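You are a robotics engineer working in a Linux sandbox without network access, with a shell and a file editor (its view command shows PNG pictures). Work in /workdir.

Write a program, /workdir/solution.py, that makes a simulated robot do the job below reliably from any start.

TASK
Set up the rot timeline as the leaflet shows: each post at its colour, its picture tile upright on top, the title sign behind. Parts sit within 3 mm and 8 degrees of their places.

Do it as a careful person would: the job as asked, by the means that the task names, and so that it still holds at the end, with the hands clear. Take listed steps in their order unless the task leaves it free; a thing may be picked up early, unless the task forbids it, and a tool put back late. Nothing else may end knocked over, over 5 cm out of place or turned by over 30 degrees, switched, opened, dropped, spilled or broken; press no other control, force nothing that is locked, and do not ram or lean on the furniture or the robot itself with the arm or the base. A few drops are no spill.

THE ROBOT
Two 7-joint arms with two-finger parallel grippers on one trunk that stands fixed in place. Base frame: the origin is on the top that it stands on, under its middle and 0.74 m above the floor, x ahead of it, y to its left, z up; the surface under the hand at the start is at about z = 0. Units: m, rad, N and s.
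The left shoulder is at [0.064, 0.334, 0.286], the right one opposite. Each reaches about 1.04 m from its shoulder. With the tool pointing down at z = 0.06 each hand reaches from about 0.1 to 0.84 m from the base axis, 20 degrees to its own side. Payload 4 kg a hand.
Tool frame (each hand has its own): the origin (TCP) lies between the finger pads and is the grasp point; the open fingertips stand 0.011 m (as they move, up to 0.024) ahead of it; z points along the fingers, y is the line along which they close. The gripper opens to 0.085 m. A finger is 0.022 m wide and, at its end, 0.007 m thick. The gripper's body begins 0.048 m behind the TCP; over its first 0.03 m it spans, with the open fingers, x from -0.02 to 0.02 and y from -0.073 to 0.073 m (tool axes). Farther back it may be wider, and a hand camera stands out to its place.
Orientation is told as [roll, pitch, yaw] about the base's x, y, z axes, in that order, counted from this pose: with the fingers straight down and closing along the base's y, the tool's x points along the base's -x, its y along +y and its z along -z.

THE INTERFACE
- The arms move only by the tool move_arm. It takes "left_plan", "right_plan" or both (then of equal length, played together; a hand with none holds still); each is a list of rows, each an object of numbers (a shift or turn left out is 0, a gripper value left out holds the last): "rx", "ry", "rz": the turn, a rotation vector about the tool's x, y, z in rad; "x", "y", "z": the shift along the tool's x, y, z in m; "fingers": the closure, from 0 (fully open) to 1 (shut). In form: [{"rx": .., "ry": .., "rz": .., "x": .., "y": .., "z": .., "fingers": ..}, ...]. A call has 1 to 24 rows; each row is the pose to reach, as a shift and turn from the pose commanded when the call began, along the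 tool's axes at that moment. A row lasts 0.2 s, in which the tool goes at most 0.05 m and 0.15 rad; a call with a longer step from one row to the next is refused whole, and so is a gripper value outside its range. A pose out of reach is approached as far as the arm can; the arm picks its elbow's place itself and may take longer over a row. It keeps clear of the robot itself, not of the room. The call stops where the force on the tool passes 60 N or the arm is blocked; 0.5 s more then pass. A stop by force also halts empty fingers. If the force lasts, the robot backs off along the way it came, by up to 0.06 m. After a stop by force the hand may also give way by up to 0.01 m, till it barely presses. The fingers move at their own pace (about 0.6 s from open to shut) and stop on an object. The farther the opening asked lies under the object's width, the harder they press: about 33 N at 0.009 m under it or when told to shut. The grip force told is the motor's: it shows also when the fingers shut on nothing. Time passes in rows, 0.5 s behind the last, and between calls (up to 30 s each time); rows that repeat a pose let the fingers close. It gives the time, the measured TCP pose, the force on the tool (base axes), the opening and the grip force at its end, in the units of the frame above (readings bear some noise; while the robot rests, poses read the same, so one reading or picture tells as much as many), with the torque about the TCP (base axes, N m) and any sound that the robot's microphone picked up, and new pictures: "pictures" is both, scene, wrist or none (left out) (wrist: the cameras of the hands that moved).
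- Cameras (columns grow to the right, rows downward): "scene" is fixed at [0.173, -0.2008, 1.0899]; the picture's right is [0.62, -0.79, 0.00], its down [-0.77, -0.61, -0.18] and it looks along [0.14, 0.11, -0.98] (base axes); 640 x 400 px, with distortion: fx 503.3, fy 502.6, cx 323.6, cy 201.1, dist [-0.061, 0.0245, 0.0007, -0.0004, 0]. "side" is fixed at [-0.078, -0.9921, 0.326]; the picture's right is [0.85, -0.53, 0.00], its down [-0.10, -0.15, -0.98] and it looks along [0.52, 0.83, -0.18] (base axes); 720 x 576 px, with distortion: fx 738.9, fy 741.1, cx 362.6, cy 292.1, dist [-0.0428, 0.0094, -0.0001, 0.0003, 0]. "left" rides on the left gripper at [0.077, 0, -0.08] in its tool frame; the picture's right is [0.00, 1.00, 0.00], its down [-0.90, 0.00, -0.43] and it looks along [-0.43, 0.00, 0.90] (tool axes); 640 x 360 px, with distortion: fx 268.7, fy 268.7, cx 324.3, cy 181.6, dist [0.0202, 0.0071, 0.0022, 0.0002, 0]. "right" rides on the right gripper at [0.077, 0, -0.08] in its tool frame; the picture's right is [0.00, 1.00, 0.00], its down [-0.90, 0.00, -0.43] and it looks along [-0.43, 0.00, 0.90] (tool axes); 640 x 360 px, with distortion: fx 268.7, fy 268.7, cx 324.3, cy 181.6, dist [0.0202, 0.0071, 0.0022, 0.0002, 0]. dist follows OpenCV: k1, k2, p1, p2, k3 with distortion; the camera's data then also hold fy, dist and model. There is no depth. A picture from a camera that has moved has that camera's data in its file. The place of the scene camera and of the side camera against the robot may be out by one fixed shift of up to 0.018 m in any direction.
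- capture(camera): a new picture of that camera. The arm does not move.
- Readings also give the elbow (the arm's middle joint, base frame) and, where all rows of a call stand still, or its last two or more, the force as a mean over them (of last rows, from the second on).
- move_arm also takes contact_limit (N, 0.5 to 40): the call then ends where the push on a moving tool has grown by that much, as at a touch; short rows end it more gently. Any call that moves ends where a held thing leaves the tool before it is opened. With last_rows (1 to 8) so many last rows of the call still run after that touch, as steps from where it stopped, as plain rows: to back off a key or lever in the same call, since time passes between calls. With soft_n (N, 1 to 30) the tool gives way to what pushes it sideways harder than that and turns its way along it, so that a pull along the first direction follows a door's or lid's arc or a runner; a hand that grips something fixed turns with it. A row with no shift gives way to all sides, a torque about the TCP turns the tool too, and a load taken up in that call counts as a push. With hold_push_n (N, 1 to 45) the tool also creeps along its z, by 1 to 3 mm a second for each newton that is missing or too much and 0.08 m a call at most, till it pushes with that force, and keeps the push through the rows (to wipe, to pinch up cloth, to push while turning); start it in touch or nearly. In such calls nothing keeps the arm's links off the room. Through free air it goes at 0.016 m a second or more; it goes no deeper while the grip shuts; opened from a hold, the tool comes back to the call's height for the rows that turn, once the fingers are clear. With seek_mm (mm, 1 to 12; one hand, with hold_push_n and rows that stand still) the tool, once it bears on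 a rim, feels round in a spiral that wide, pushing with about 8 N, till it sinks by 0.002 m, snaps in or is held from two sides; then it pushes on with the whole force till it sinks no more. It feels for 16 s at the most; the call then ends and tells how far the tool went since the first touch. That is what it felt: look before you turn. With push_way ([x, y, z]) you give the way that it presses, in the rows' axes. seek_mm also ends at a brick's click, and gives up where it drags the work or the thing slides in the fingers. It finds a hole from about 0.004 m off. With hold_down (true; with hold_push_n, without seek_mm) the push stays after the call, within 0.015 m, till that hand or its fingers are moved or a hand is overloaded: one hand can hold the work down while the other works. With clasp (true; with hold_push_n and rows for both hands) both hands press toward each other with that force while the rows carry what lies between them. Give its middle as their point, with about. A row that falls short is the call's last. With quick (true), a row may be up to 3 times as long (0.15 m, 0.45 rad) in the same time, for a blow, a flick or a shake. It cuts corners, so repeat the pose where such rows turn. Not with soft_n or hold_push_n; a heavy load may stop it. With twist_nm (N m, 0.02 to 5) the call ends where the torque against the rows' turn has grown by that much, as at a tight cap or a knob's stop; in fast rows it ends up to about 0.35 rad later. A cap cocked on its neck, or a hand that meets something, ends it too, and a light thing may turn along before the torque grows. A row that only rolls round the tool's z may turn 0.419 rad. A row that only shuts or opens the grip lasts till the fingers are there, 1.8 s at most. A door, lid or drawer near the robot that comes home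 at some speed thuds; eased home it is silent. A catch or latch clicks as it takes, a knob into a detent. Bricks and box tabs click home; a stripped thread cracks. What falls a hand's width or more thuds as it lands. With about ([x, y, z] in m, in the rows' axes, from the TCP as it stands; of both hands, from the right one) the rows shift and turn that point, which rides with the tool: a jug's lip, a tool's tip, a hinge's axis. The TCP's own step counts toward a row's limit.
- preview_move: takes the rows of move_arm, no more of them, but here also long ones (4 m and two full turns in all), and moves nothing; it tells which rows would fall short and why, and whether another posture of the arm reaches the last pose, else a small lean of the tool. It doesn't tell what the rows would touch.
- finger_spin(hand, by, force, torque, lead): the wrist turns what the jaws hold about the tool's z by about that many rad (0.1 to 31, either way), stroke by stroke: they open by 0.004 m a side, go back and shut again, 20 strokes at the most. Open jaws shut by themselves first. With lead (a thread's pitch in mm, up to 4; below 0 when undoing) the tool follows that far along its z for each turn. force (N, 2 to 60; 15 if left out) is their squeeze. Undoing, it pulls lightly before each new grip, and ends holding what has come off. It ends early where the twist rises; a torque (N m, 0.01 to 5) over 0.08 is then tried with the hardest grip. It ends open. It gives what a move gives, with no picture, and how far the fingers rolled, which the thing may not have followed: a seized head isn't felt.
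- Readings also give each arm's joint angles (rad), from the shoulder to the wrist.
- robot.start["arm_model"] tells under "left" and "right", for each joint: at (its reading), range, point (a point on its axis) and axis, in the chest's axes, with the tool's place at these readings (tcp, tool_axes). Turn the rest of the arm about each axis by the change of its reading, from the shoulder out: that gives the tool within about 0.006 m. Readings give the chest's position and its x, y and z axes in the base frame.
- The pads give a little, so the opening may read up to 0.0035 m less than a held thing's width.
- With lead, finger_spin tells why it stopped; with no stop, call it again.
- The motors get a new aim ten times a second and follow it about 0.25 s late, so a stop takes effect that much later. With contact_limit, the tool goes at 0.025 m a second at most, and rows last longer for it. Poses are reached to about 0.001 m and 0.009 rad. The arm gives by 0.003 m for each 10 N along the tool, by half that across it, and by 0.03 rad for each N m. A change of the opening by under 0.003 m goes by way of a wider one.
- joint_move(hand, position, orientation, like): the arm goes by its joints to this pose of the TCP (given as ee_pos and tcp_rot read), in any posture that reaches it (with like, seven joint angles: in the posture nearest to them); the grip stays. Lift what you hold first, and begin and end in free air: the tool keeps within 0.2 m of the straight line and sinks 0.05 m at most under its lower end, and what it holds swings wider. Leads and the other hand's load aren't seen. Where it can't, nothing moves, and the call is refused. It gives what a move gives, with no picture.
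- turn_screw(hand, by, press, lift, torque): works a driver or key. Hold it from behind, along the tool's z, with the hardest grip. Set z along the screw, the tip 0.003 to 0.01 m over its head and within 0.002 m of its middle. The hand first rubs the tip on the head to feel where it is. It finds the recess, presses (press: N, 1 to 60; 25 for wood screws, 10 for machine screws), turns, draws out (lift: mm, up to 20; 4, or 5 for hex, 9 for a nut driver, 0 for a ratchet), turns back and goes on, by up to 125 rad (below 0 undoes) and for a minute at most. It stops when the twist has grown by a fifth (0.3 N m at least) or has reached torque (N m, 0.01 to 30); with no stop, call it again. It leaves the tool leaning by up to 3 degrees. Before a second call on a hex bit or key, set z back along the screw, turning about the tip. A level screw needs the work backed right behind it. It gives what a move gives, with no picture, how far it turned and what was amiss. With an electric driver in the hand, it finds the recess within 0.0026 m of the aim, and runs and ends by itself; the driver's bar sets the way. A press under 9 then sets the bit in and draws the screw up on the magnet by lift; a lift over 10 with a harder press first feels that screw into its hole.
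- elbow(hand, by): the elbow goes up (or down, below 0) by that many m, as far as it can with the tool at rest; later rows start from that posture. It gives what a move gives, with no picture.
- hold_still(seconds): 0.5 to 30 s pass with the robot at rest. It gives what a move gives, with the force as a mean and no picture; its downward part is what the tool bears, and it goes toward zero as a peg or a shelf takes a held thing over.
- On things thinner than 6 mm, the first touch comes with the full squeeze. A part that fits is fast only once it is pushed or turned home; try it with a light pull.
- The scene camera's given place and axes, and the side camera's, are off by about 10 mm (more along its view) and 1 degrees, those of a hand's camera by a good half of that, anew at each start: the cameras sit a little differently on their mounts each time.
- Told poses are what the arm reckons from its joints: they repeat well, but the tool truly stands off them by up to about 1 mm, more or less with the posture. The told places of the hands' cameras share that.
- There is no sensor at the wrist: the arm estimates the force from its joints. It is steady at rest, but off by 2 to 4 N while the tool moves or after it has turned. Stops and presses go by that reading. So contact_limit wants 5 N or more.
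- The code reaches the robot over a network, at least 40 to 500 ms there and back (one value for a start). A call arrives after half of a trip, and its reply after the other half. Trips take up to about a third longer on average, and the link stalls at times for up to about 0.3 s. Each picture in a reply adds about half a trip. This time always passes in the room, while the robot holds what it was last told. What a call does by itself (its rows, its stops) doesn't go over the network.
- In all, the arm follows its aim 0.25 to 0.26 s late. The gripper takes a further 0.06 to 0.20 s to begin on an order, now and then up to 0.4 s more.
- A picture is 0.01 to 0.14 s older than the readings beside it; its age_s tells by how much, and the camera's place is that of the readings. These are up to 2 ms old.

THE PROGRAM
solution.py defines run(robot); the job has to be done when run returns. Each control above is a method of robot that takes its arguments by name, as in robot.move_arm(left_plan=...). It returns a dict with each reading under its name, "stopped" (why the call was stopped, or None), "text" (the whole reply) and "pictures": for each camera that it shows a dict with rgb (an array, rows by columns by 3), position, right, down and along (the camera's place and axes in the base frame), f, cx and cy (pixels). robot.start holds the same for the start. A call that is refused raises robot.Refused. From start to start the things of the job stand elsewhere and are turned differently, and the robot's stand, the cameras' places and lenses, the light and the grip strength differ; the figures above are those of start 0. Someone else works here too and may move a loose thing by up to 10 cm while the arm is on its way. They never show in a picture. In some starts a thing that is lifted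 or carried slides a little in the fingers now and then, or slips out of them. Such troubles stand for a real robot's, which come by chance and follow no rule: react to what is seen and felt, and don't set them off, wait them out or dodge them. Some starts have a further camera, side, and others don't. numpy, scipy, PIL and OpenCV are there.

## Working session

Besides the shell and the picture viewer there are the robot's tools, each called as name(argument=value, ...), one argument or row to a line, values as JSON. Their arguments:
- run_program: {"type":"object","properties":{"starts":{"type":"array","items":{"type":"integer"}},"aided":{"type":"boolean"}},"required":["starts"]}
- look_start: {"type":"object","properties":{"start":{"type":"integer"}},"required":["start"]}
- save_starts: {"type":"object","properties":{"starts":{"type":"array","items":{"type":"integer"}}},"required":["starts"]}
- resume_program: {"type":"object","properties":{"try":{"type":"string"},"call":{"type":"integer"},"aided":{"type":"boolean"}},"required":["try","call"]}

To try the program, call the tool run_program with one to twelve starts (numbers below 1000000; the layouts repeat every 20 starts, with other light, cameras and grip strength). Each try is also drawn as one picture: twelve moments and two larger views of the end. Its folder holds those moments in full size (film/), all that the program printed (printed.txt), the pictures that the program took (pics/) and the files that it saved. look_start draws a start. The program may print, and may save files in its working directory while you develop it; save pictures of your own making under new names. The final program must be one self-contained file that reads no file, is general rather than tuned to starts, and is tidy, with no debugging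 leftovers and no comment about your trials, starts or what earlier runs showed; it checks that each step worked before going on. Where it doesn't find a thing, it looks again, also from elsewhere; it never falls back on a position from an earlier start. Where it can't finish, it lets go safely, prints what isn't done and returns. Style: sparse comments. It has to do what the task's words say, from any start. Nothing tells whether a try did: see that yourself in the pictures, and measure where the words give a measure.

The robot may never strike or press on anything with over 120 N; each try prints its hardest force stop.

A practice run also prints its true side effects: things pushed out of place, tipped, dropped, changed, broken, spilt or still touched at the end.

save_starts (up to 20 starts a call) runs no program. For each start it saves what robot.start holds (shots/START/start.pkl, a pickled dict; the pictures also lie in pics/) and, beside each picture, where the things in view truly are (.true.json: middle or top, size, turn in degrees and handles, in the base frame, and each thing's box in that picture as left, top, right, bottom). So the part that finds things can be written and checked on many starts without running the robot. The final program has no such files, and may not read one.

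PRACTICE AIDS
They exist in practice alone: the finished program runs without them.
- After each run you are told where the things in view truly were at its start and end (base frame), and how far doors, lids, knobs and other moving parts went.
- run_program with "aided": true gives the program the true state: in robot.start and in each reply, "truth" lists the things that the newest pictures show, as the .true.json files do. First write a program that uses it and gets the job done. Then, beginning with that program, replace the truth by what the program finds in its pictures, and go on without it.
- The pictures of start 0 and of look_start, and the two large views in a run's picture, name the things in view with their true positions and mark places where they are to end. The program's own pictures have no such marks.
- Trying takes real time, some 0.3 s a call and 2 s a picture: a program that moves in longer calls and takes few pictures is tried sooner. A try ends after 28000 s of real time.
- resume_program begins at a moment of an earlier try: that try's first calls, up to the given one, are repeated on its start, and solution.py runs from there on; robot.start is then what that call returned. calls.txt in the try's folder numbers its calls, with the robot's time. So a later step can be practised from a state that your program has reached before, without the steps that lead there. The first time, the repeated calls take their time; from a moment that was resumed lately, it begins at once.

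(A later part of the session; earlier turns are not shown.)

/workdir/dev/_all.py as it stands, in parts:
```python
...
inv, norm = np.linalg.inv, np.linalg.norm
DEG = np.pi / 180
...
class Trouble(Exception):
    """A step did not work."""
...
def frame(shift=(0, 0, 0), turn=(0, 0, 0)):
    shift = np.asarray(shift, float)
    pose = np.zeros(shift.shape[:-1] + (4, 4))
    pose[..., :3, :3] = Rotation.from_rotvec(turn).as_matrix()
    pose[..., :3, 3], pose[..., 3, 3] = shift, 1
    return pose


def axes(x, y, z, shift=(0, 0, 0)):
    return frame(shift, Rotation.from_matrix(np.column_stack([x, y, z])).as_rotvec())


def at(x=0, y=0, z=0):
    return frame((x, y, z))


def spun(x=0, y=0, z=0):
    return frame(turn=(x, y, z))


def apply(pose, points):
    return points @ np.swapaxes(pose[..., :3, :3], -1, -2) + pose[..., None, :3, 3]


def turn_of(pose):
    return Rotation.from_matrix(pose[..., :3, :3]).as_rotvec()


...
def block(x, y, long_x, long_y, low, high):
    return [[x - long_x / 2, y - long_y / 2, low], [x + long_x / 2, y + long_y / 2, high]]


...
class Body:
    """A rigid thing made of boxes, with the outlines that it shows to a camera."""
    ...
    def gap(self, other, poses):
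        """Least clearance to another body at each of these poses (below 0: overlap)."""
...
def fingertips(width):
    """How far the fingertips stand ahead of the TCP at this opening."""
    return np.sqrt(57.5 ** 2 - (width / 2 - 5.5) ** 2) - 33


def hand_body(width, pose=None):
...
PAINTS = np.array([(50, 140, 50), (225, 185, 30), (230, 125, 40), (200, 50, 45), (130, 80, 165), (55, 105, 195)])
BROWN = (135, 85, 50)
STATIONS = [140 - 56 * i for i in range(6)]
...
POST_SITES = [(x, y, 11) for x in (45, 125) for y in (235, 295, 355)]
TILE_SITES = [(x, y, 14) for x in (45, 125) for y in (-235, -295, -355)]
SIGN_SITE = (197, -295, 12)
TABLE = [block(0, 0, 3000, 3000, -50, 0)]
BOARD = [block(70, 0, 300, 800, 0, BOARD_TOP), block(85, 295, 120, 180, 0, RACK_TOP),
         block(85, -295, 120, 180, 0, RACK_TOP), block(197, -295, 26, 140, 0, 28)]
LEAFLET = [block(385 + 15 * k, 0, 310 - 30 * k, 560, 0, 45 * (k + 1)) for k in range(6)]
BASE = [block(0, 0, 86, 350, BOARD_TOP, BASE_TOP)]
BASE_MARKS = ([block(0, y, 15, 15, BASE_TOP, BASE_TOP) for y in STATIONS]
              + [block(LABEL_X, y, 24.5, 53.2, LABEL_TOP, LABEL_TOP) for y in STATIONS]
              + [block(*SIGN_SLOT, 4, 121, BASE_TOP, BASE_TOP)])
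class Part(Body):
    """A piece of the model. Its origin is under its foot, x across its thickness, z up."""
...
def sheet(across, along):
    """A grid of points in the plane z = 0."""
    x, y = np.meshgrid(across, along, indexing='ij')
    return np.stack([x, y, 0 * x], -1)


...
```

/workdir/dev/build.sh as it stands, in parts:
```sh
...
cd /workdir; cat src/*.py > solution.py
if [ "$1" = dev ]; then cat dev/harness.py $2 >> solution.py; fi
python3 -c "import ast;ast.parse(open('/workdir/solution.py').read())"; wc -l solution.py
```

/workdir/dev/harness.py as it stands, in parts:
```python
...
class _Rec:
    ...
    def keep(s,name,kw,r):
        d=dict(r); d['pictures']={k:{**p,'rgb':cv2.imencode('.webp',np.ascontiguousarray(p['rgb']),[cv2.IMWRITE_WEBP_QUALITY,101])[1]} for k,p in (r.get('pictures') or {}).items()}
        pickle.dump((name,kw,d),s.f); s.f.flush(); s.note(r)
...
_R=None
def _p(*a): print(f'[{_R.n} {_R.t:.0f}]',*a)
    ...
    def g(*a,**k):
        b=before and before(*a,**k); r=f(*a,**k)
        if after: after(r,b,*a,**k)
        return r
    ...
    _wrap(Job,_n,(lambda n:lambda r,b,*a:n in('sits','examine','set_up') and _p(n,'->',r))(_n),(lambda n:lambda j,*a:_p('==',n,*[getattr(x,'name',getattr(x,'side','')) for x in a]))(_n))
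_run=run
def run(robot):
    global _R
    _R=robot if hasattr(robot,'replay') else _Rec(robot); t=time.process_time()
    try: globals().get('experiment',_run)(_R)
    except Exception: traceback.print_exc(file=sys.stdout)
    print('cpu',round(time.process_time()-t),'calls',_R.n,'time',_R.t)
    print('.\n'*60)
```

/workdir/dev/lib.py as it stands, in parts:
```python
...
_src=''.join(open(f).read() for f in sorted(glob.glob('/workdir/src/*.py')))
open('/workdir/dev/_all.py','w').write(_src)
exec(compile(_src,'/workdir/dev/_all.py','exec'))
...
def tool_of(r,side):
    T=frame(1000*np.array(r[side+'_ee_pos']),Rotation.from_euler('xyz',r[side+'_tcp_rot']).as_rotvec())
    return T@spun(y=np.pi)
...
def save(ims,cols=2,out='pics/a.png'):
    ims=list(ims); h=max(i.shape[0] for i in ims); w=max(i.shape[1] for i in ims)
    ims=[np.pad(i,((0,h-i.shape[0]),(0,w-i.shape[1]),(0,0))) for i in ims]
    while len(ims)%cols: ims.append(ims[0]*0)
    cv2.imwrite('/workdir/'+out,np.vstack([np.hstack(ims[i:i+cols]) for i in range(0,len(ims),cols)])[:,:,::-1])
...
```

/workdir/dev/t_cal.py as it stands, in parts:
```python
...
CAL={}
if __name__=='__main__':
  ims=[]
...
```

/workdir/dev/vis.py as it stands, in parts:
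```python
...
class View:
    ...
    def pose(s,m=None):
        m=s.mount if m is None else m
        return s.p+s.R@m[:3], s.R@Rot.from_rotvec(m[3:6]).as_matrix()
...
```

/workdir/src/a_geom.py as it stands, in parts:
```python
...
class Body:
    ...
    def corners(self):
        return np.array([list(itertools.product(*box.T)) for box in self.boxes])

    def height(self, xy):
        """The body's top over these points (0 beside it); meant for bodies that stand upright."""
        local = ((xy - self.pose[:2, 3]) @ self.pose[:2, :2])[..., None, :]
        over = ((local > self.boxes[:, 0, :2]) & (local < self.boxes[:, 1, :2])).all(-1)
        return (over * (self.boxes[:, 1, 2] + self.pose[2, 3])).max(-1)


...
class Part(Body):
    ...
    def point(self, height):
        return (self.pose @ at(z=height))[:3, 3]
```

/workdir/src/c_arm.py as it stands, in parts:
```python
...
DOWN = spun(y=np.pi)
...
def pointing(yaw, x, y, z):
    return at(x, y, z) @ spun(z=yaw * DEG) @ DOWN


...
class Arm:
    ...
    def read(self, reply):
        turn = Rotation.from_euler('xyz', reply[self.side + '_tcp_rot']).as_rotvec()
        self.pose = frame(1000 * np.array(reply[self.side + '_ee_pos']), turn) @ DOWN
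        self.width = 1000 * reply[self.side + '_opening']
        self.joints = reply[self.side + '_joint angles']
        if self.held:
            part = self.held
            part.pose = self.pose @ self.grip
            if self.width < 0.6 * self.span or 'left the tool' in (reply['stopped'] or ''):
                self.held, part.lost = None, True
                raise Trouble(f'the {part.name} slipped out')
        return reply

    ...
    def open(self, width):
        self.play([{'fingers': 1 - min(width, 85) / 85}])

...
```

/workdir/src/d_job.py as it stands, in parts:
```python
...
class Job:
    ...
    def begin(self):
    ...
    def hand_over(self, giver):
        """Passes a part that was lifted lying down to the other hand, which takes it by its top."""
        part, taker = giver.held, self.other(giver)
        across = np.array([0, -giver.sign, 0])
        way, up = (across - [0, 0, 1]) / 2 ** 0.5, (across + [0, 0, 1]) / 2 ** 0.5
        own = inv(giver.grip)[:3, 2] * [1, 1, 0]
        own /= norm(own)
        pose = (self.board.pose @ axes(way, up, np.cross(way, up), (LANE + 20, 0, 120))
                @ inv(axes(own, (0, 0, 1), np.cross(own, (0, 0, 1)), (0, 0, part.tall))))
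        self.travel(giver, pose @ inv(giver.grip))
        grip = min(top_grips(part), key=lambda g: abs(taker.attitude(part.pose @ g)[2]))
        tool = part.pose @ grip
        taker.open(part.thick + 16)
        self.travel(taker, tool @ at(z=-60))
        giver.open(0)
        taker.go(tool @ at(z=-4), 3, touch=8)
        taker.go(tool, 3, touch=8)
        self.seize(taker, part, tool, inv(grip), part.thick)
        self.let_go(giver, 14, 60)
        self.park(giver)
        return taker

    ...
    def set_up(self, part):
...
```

run_program(
  starts=[3],
  aided=true,
)

```text
start 3: the program ran to its end; ended at 1 s after 1 calls; force stops 0; side effects: none; picture: runs/008_start3/film.png
truly, at the start (base frame, m): green post middle [0.335, 0.385, 0.035], turned -90.0 degrees; apple core tile middle [0.415, -0.205, 0.034], turned -90.0 degrees; yellow post middle [0.335, 0.325, 0.042], turned -90.0 degrees; carton tile middle [0.335, -0.145, 0.034], turned -90.0 degrees; orange post middle [0.335, 0.445, 0.049], turned -90.0 degrees; shirt tile middle [0.415, -0.265, 0.034], turned -90.0 degrees; red post middle [0.415, 0.325, 0.056], turned -90.0 degrees; tin can tile middle [0.335, -0.205, 0.034], turned -90.0 degrees; purple post middle [0.415, 0.445, 0.063], turned -90.0 degrees; bottle tile middle [0.415, -0.145, 0.034], turned -90.0 degrees; blue post middle [0.415, 0.385, 0.07], turned -90.0 degrees; cracked cup tile middle [0.335, -0.265, 0.034], turned -90.0 degrees; title sign middle [0.487, -0.205, 0.08], turned -90.0 degrees; timeline leaflet middle [0.628, 0.074, 0.133], turned -90.0 degrees; timeline board middle [0.36, 0.09, 0.014], turned -90.0 degrees; timeline base middle [0.29, 0.09, 0.019], turned -90.0 degrees
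truly, at the end (base frame, m): green post middle [0.335, 0.385, 0.035], turned -90.0 degrees; apple core tile middle [0.415, -0.205, 0.034], turned -90.0 degrees; yellow post middle [0.335, 0.325, 0.042], turned -90.0 degrees; carton tile middle [0.335, -0.145, 0.034], turned -90.0 degrees; orange post middle [0.335, 0.445, 0.049], turned -90.0 degrees; shirt tile middle [0.415, -0.265, 0.034], turned -90.0 degrees; red post middle [0.415, 0.325, 0.056], turned -90.0 degrees; tin can tile middle [0.335, -0.205, 0.034], turned -90.0 degrees; purple post middle [0.415, 0.445, 0.063], turned -90.0 degrees; bottle tile middle [0.415, -0.145, 0.034], turned -90.0 degrees; blue post middle [0.415, 0.385, 0.07], turned -90.0 degrees; cracked cup tile middle [0.335, -0.265, 0.034], turned -90.0 degrees; title sign middle [0.487, -0.205, 0.08], turned -90.0 degrees; timeline leaflet middle [0.628, 0.074, 0.133], turned -90.0 degrees; timeline board middle [0.36, 0.09, 0.014], turned -90.0 degrees; timeline base middle [0.29, 0.09, 0.019], turned -90.0 degrees
Traceback (most recent call last):
  File "solution.py", line 1030, in run
    try: globals().get('experiment',_run)(_R)
         ~~~~~~~~~~~~~~~~~~~~~~~~~~~~~~~~^^^^
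  File "solution.py", line 970, in run
    job.begin()
    ~~~~~~~~~^^
  File "solution.py", line 722, in begin
    arm.unfold()
    ~~~~~~~~~~^^
  File "solution.py", line 525, in unfold
    self.shift((min(330 - x, 0), 0, np.clip(z, 220, 280) - z), 35)
    ~~~~~~~~~~^^^^^^^^^^^^^^^^^^^^^^^^^^^^^^^^^^^^^^^^^^^^^^^^^^^^
  File "solution.py", line 517, in shift
    return self.go(at(*way) @ self.pose, step, touch, turning=False)
           ~~~~~~~^^^^^^^^^^^^^^^^^^^^^^^^^^^^^^^^^^^^^^^^^^^^^^^^^^
  File "solution.py", line 1005, in g
    if after: after(r,b,*a,**k)
              ~~~~~^^^^^^^^^^^^
  File "solution.py", line 1014, in _go
    _p('      go',arm.side[0],goal[:3,3].round(1),'err',e.round(1),a.round(0),'touch' if r else '','q',np.array(arm.joints).round(1),'w',round(arm.width,1))
    ~~^^^^^^^^^^^^^^^^^^^^^^^^^^^^^^^^^^^^^^^^^^^^^^^^^^^^^^^^^^^^^^^^^^^^^^^^^^^^^^^^^^^^^^^^^^^^^^^^^^^^^^^^^^^^^^^^^^^^^^^^^^^^^^^^^^^^^^^^^^^^^^^^^^^^^^
  File "solution.py", line 997, in _p
    def _p(*a): print(f'[{_R.n} {_R.t:.0f}]',*a)
                                ^^^^^^^^^^
TypeError: unsupported format string passed to function.__format__
cpu 0 calls <function Robot.__getattr__.<locals>.call at 0x7f2dcf36ad40> time <function Robot.__getattr__.<locals>.call at 0x7f2dcf36ac00>
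.
.
.
.
.
.
.
.
.
.
.
.
.
.
.
.
.
.
.
.
.
.
.
.
.
.
.
.
.
.
.
.
.
.
.
.
.
.
.
.
.
.
.
.
.
.
.
.
.
.
.
.
.
.
.
.
.
.
.
.
```

```bash
cd /workdir; python3 - <<'E'
s=open('dev/harness.py').read()
s=s.replace("def _p(*a): print(f'[{_R.n} {_R.t:.0f}]',*a)","_DBG=None\ndef _p(*a): print(f'[{_R.n} {_R.t:.0f}]',*a,file=_DBG,flush=True)")
s=s.replace("    global _R\n    _R=robot if hasattr(robot,'replay') else _Rec(robot); t=time.process_time()","    global _R,_DBG\n    off=type(robot).__name__ in('Fake','Replay'); _DBG=robot.out if off else open('debug.txt','w')\n    _R=robot if off else _Rec(robot); t=time.process_time()")
s=s.replace("    print('.\\n'*60)\n","")
s=s.replace("_run=run","_T0=Trouble.__init__\ndef _ti(s,m): _T0(s,m); _p('TROUBLE',m)\nTrouble.__init__=_ti\n_run=run")
open('dev/harness.py','w').write(s)
E
cat > dev/fake.py <<'E'
"""crude kinematic stand-in for logic tests"""
from lib import *
CAM=axes([0,1,0],[-.9022,0,-.4313],[-.4313,0,.9022],[77,0,-80])
WOOD=(215,175,115)
def holed(x,y,lx,ly,lo,hi,hx,hy,hw,hl,d):
    a,b=np.array(block(x,y,lx,ly,lo,hi)); c,e=np.array(block(hx,hy,hw,hl,hi-d,hi))
    return [[a,[b[0],b[1],c[2]]],[a,[c[0],b[1],hi]],[[e[0],a[1],lo],b],[a,[b[0],c[1],hi]],[[a[0],e[1],lo],b]]
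class Refused(Exception): pass
class Fake:
    Refused=Refused
    def __init__(s,seed,drop=None,out=sys.stdout,yaw=0):
        s.g=g=np.random.default_rng(seed); s.out=out; s.n=0; s.t=0; s.truth={}; s.drop=drop or {}; s.hits=[]
        s.K=K=at(g.choice([240,290]),g.choice([-110,-60,-10,40,90]))@spun(z=yaw*DEG)
        s.parts=[Part('post',i) for i in range(6)]+[Part('tile',i) for i in range(6)]+[Part('sign')]
        for p,site in zip(s.parts,[POST_SITES[k] for k in(1,0,2,3,5,4)]+[TILE_SITES[k] for k in(4,0,5,1,3,2)]+[SIGN_SITE]):
            p.pose=K@at(*site); p.solid=Body(holed(0,0,14,48,p.tall-16,p.tall,0,0,4,41,10)+[block(0,0,14,14,0,p.tall-16)] if p.kind=='post' else p.boxes)
        s.board=Body(TABLE+BOARD,K); s.base=Body(BASE,K); s.leaf=Body(LEAFLET[:1],K)
        b=[]
        for y in STATIONS: b+=holed(-10,y,66,56,8,30,0,y,15,15,14)
        s.solid=Body(b+holed(33,0,20,350,8,30,33,105,4,121,14)+TABLE+BOARD[:1]+[block(x,y,120,180,0,11) for x,y in((85,295),(85,-295))],K); s.racks=Body(BOARD[1:],K)
        s.T={'left':pointing(0,375,-22,280),'right':pointing(0,205,-637,331)}; s.w={'left':85,'right':85}; s.held={'left':None,'right':None}; s.run={'left':0,'right':0}
        s.mount={k:frame(g.normal(size=3)*[3,3,6],g.normal(size=3)*.5*DEG) for k in s.T}; s.start=s.reply()
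    def reply(s,stopped=None):
        s.n+=1; s.t+=1; r={'stopped':stopped,'text':'','time_s':s.t}
        for k,T in s.T.items(): r.update({k+'_ee_pos':(T[:3,3]/1000).round(4),k+'_tcp_rot':Rotation.from_matrix((T@DOWN)[:3,:3]).as_euler('xyz').round(3),k+'_opening':s.w[k]/1000,k+'_joint angles':[0]*7,k+'_force':[0,0,0]})
        return r
    def elbow(s,**k): return s.reply()
    def hold_still(s,**k): return s.reply()
    def joint_move(s,hand,position,orientation,like): s.T[hand]=frame(1000*np.array(position),Rotation.from_euler('xyz',orientation).as_rotvec())@DOWN; return s.reply()
    def touch(s,k,T):
        o='left' if k=='right' else 'right'; h=s.held[k]; H=hand_body(s.w[k]); ob=[]
        for p in s.parts:
            p.solid.pose=p.pose; p.solid.name=p.name
            if not(h and p is h[0]) and norm(p.pose[:3,3]-T[:3,3])<330: ob.append(p.solid)
        oh=hand_body(s.w[o],s.T[o]); oh.name='other hand'
        for b in ob+[s.solid,s.racks,oh]:
            if H.gap(b,T)[0]<-.05: return 'hand/'+getattr(b,'name','ground')
        if h:
            for b in ob+[s.solid]:
                if h[0].solid.gap(b,T@h[1])[0]<-.3: return 'part/'+getattr(b,'name','ground')
    def fall(s,p,wild=0):
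        c=p.point(p.tall/2); up=p.pose[:3,2]
        if not wild and up[2]>.99 and p.solid.gap(s.solid,at(z=-3)@p.pose)[0]<0 or not wild and any(up[2]>.99 and p.solid.gap(q.solid,at(z=-3)@p.pose)[0]<0 for q in s.parts[:6] if q is not p): return
        for _ in range(500):
            yaw=s.g.uniform(-np.pi,np.pi) if wild else np.arctan2(up[1],up[0]); u=s.g.random()
            P=at(*(c[:2]+s.g.normal(size=2)*(35 if wild else 3+_/5)),60)@spun(z=yaw)@spun(y=0 if wild and p.kind=='post' and u<.15 else np.pi/2)@at(z=-p.tall/2)
            if wild and s.g.random()<.5: P=P@spun(z=np.pi)
            pts=apply(P,p.points); h=np.maximum(s.board.height(pts[:,:2]),s.base.height(pts[:,:2]))
            if np.mean(h==h.max())<.65: continue
            P[2,3]+=h.max()-pts[:,2].min()+.2
            if all(p.gap(q,P)[0]>0 for q in s.parts if q is not p) and p.gap(s.leaf,P)[0]>0: p.pose=P; print('FAKE fell',p.name,(inv(s.K)@P@at(z=p.tall/2))[:3,3],P[:3,2],file=s.out); return
    def fingers(s,k,w):
        T=s.T[k]; h=s.held[k]
        if h:
            if w>s.w[k]+1:
                s.held[k]=None; s.w[k]=w
                if not any(x and x[0] is h[0] for x in s.held.values()): s.fall(h[0])
            return
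        if w<s.w[k]:
            for p in s.parts:
                G=inv(T)@p.pose; tip=fingertips(14); P=apply(G,np.vstack([sheet(np.arange(a[0],b[0]+.1,(b[0]-a[0])/2),np.linspace(a[1],b[1],20)).reshape(-1,3)+[0,0,z] for a,b in p.boxes for z in np.linspace(a[2],b[2],25)]))
                P=P[(abs(P[:,0])<11)&(P[:,2]<fingertips(min(s.w[k],40 if p.kind=='tile' and abs(G[1,0])<.5 else 14)))&(P[:,2]>-14)&(abs(P[:,1])<s.w[k]/2+.1)]
                if len(P)>3 and np.ptp(P[:,1])>w:
                    j=abs(G[1,:3]).argmax(); R=frame(turn=Rotation.align_vectors([[0,np.sign(G[1,j]),0]],[G[:3,j]])[0].as_rotvec()); c=P.mean(0)
                    P=apply(at(*c)@R@at(*-c),P); G=at(y=-(P[:,1].max()+P[:,1].min())/2)@at(*c)@R@at(*-c)@G
                    s.held[k]=(p,G); p.pose=T@G; s.w[k]=np.ptp(P[:,1]); s.run[k]=0; return
        s.w[k]=w
    def move_arm(s,left_plan=None,right_plan=None,contact_limit=None):
        k='left' if left_plan else 'right'; rows=left_plan or right_plan; T0=s.T[k]; last=np.eye(4); assert len(rows)<=24
        for r in rows:
            D=frame([1000*r.get(a,0) for a in'xyz'],[r.get(a,0) for a in('rx','ry','rz')]); d=inv(last)@D; last=D
            assert norm(d[:3,3])<=50 and norm(turn_of(d))<=.15,d
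            if 'fingers' in r: s.fingers(k,85*(1-r['fingers']))
            n=int(norm(d[:3,3])/(.4 if contact_limit else 12))+1
            for _ in range(n):
                T=s.T[k]@frame(d[:3,3]/n,turn_of(d)/n) if _<n-1 else T0@D; hit=norm(d-np.eye(4))>1e-6 and s.touch(k,T)
                if hit and T[2,3]<s.T[k][2,3]+1e-3 or hit and 'ground' not in hit:
                    if not contact_limit or 'hand/' in hit and 'ground' not in hit: s.hits.append((s.n,hit)); print('FAKE HIT',hit,file=s.out)
                    return s.reply('force')
                s.run[k]+=norm((T-s.T[k])[:3,3]); s.T[k]=T; h=s.held[k]
                if h:
                    h[0].pose=T@h[1]
                    if s.drop.get(h[0].name) and s.run[k]>s.drop[h[0].name][0]:
                        s.drop[h[0].name].pop(0); s.held[k]=None; s.w[k]=0; s.fall(h[0],1); return s.reply('the held thing left the tool')
        return s.reply()
    def paint(s,b,i,P,ax):
        c=np.zeros(P.shape,np.float32); x,y,z=P.T; ins=lambda m:(abs(x-(m[0][0]+m[1][0])/2)<(m[1][0]-m[0][0])/2)&(abs(y-(m[0][1]+m[1][1])/2)<(m[1][1]-m[0][1])/2)&(ax==2)
        if b is s.board: c[:]=(150,152,150) if i==0 else WOOD; c*=(1+.04*np.sin(x/4))[:,None]
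        elif b is s.leaf: c[:]=(220,215,205)
        elif b is s.base:
            c[:]=BROWN
            for m,ink in zip([block(-28,0,27,336,0,0)]+BASE_MARKS,[(225,215,200)]+[(55,30,12)]*6+list(PAINTS)+[(55,30,12)]): c[ins(m)]=ink
        elif not isinstance(b,Part): c[:]=20
        elif b.kind=='post': c[:]=PAINTS[b.index]; c[ins(block(0,0,4,41,0,0))&(z>b.tall-1)]*=.35
        else:
            c[:]=(215,210,195); f=ax==0; y=y*np.sign(x)
            if b.kind=='sign': c[f]=(120,180,190); c[f&(z<42)]=(50,130,40); c[f&(z>88)&(z<130)&(abs(y)<55)]=(225,220,215)
            else: c[f]=PAINTS[b.index]; c[f&(abs(y)<16.5)&(abs(z-20)<16.5)]=(225,220,220); c[f&(abs(y-1)<(31-z)/2.5)&(z>11)]=(90,150,160)
        return c
    def capture(s,camera):
        s.n+=1
        if camera=='scene': told=axes([.62,-.79,0],[-.77,-.61,-.18],[.14,.11,-.98],[173,-201,1090]); T=told@frame([5,-8,6],[.01,0,.01]); f,W,H=503,640,400
        else: told=s.T[camera]@CAM; T=told@s.mount[camera]; f,W,H=268.7,640,360
        u,v=np.meshgrid(np.arange(2*W)/2-.25,np.arange(2*H)/2-.25); D=np.float32(np.dstack([(u-W/2)/f,(v-H/2)/f,0*u+1])); im=np.full(D.shape,120,np.float32); Z=np.full(u.shape,1e9,np.float32)
        hands=[Body(hand_body(s.w[k]).boxes[[0,1,2,4,5,6] if k==camera else slice(None)],s.T[k]) for k in s.T]
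        for b in [s.board,s.base,s.leaf]+s.parts+hands:
            M=inv(b.pose)@T
            for i,(box,c) in enumerate(zip(b.boxes,b.corners())):
                q=apply(inv(M),c)
                if q[:,2].max()<1: continue
                if q[:,2].min()<1: sl=np.s_[:,:]
                else:
                    p=2*(q[:,:2]/q[:,2:]*f+[W/2,H/2]); a=np.clip(p.min(0)-2,0,[2*W,2*H]).astype(int); e=np.clip(p.max(0)+3,0,[2*W,2*H]).astype(int); sl=np.s_[a[1]:e[1],a[0]:e[0]]
                if q[:,2].min()<1 and b in hands or not D[sl].size: continue
                d=np.moveaxis(D[sl]@np.float32(M[:3,:3].T)+np.float32(1e-7),-1,0); t0=np.float32(box[0]-M[:3,3])[:,None,None]/d; t1=np.float32(box[1]-M[:3,3])[:,None,None]/d; lo=np.minimum(t0,t1); t=lo.max(0); ok=(t<np.maximum(t0,t1).min(0))&(t>0)&(t<Z[sl])
                if not ok.any(): continue
                ax=lo[:,ok].argmax(0); P=M[:3,3]+(d[:,ok]*t[ok]).T; shade=.62+.38*abs(b.pose[2,:3])+.08*abs(b.pose[0,:3])
                im[sl][ok]=s.paint(b,i,P,ax)*shade[ax][:,None]; Z[sl][ok]=t[ok]
        im=cv2.GaussianBlur(cv2.resize(im,(W,H),interpolation=cv2.INTER_AREA),(0,0),.7)+s.g.normal(0,2.5,(H,W,3))
        s.last=np.uint8(im.clip(0,255)); s.truth={(['apple core','carton','shirt','tin can','bottle','cracked cup'][p.index]+' tile' if p.kind=='tile' else p.name):{'centre':p.point(p.tall/2)/1000} for p in s.parts}
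        return {'pictures':{camera:dict(rgb=s.last,position=told[:3,3]/1000,right=told[:3,0],down=told[:3,1],along=told[:3,2],f=f,cx=W/2,cy=H/2)}}
    def score(s):
        bad=[]
        for p in s.parts:
            t=s.K@(at(0,STATIONS[p.index],16) if p.kind=='post' else at(33,105,16) if p.kind=='sign' else at(0,STATIONS[p.index],54+14*p.index))
            if norm((p.pose-t)[:3,3])>3 or p.pose[2,2]<.99: bad.append(p.name)
        return bad
def play(seed,drop=None,only=None,yaw=0):
    G={}; exec(compile(lib_src+open('/workdir/dev/harness.py').read(),'/workdir/dev/_all.py','exec'),G)
    F=Fake(seed,drop,open(f'/tmp/fake{seed}.txt','w'),yaw)
    if only:
        def experiment(robot):
            job=G['Job'](robot); job.begin()
            for p in job.parts:
                if p.name in only: print(p.name,job.set_up(p))
        G['experiment']=experiment
    G['run'](F); print('seed',seed,F.K[:2,3],'bad',[b for b in F.score() if not only or b in only],'hits',F.hits); return F
import lib; lib_src=lib._src
if __name__=='__main__':
    F=play(int(sys.argv[1]),*map(eval,sys.argv[2:])); save([F.last],1)
E
time python3 dev/fake.py 1; tail -30 /tmp/fake1.txt | cut -c1-200
```

```text
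no grip on the green post is free
no grip on the green post is free
no grip on the green post is free
no grip on the green post is free
no grip on the green post is free
no grip on the green post is free
no grip on the green post is free
no grip on the green post is free
not done: green post
cpu 16 calls 63 time 45
seed 1 [240. -10.] bad ['green post', 'yellow post', 'orange post', 'red post', 'purple post', 'blue post', 'green tile', 'yellow tile', 'orange tile', 'red tile', 'purple tile', 'blue tile', 'title sign'] hits []
[50 36]       go l [285.1 330.3 124.6] err [-0.  0.  0.] [-0.  0.  1.]  q [0 0 0 0 0 0 0] w 18.0
[51 36]    align green post q 1.00 [-0.02  0.11 -0.14] [ 0.03  0.02 -0.03] true d=[ 0.69  0.04 -0.44] yaw None tilt None
[51 36]    rate [0.83]
[51 36] TROUBLE no grip on the green post is free
[51 36] == withdraw
[52 37]       go l [285.1 330.3 154.6] err [ 0.  0. -0.] [-0.  0. -0.]  q [0 0 0 0 0 0 0] w 18.0
[52 37] == pick green post
[53 38]       go l [285.1 330.4 124.4] err [-0.  -0.1 -0. ] [-0.  0. -0.]  q [0 0 0 0 0 0 0] w 18.0
[54 38]    align green post q 1.00 [0.01 0.07 0.22] [ 0.31 -0.01  0.  ] true d=[ 0.68  0.06 -0.65] yaw None tilt None
[54 38]    rate [0.83]
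[54 38] TROUBLE no grip on the green post is free
[54 38] == withdraw
[55 39]       go l [285.1 330.3 154.4] err [0. 0. 0.] [ 0.  0. -0.]  q [0 0 0 0 0 0 0] w 18.0
[55 39] == pick green post
[56 40]       go l [285.1 330.2 124.6] err [-0. -0. -0.] [-0.  0. -0.]  q [0 0 0 0 0 0 0] w 18.0
[57 40]    align green post q 1.00 [-0.   -0.02 -0.08] [-0.15  0.01  0.01] true d=[ 0.68  0.03 -0.57] yaw None tilt None
[57 40]    rate [0.83]
[57 40] TROUBLE no grip on the green post is free
[57 40] == withdraw
[58 41]       go l [285.1 330.2 154.6] err [ 0.  0. -0.] [ 0.  0. -0.]  q [0 0 0 0 0 0 0] w 18.0
[58 41] == pick green post
[59 42]       go l [285.1 330.3 124.6] err [-0.   0.1  0. ] [-0.  0. -0.]  q [0 0 0 0 0 0 0] w 18.0
[60 42]    align green post q 1.00 [0.01 0.05 0.29] [ 0.2  -0.04 -0.02] true d=[ 0.67  0.04 -0.86] yaw None tilt None
[60 42]    rate [0.83]
[60 42] TROUBLE no grip on the green post is free
[60 42] == withdraw
[61 43]       go l [285.1 330.4 154.6] err [ 0.  0. -0.] [ 0.  0. -0.]  q [0 0 0 0 0 0 0] w 18.0
[61 43] set_up -> False
[62 44]       go l [285.1 330.4 220. ] err [0. 0. 0.] [ 0.  0. -0.]  q [0 0 0 0 0 0 0] w 18.0
[63 45]       go l [290. 570. 220.] err [0. 0. 0.] [0. 0. 0.]  q [0 0 0 0 0 0 0] w 18.0
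real	0m15.152s
user	0m16.456s
sys	0m0.714s
```

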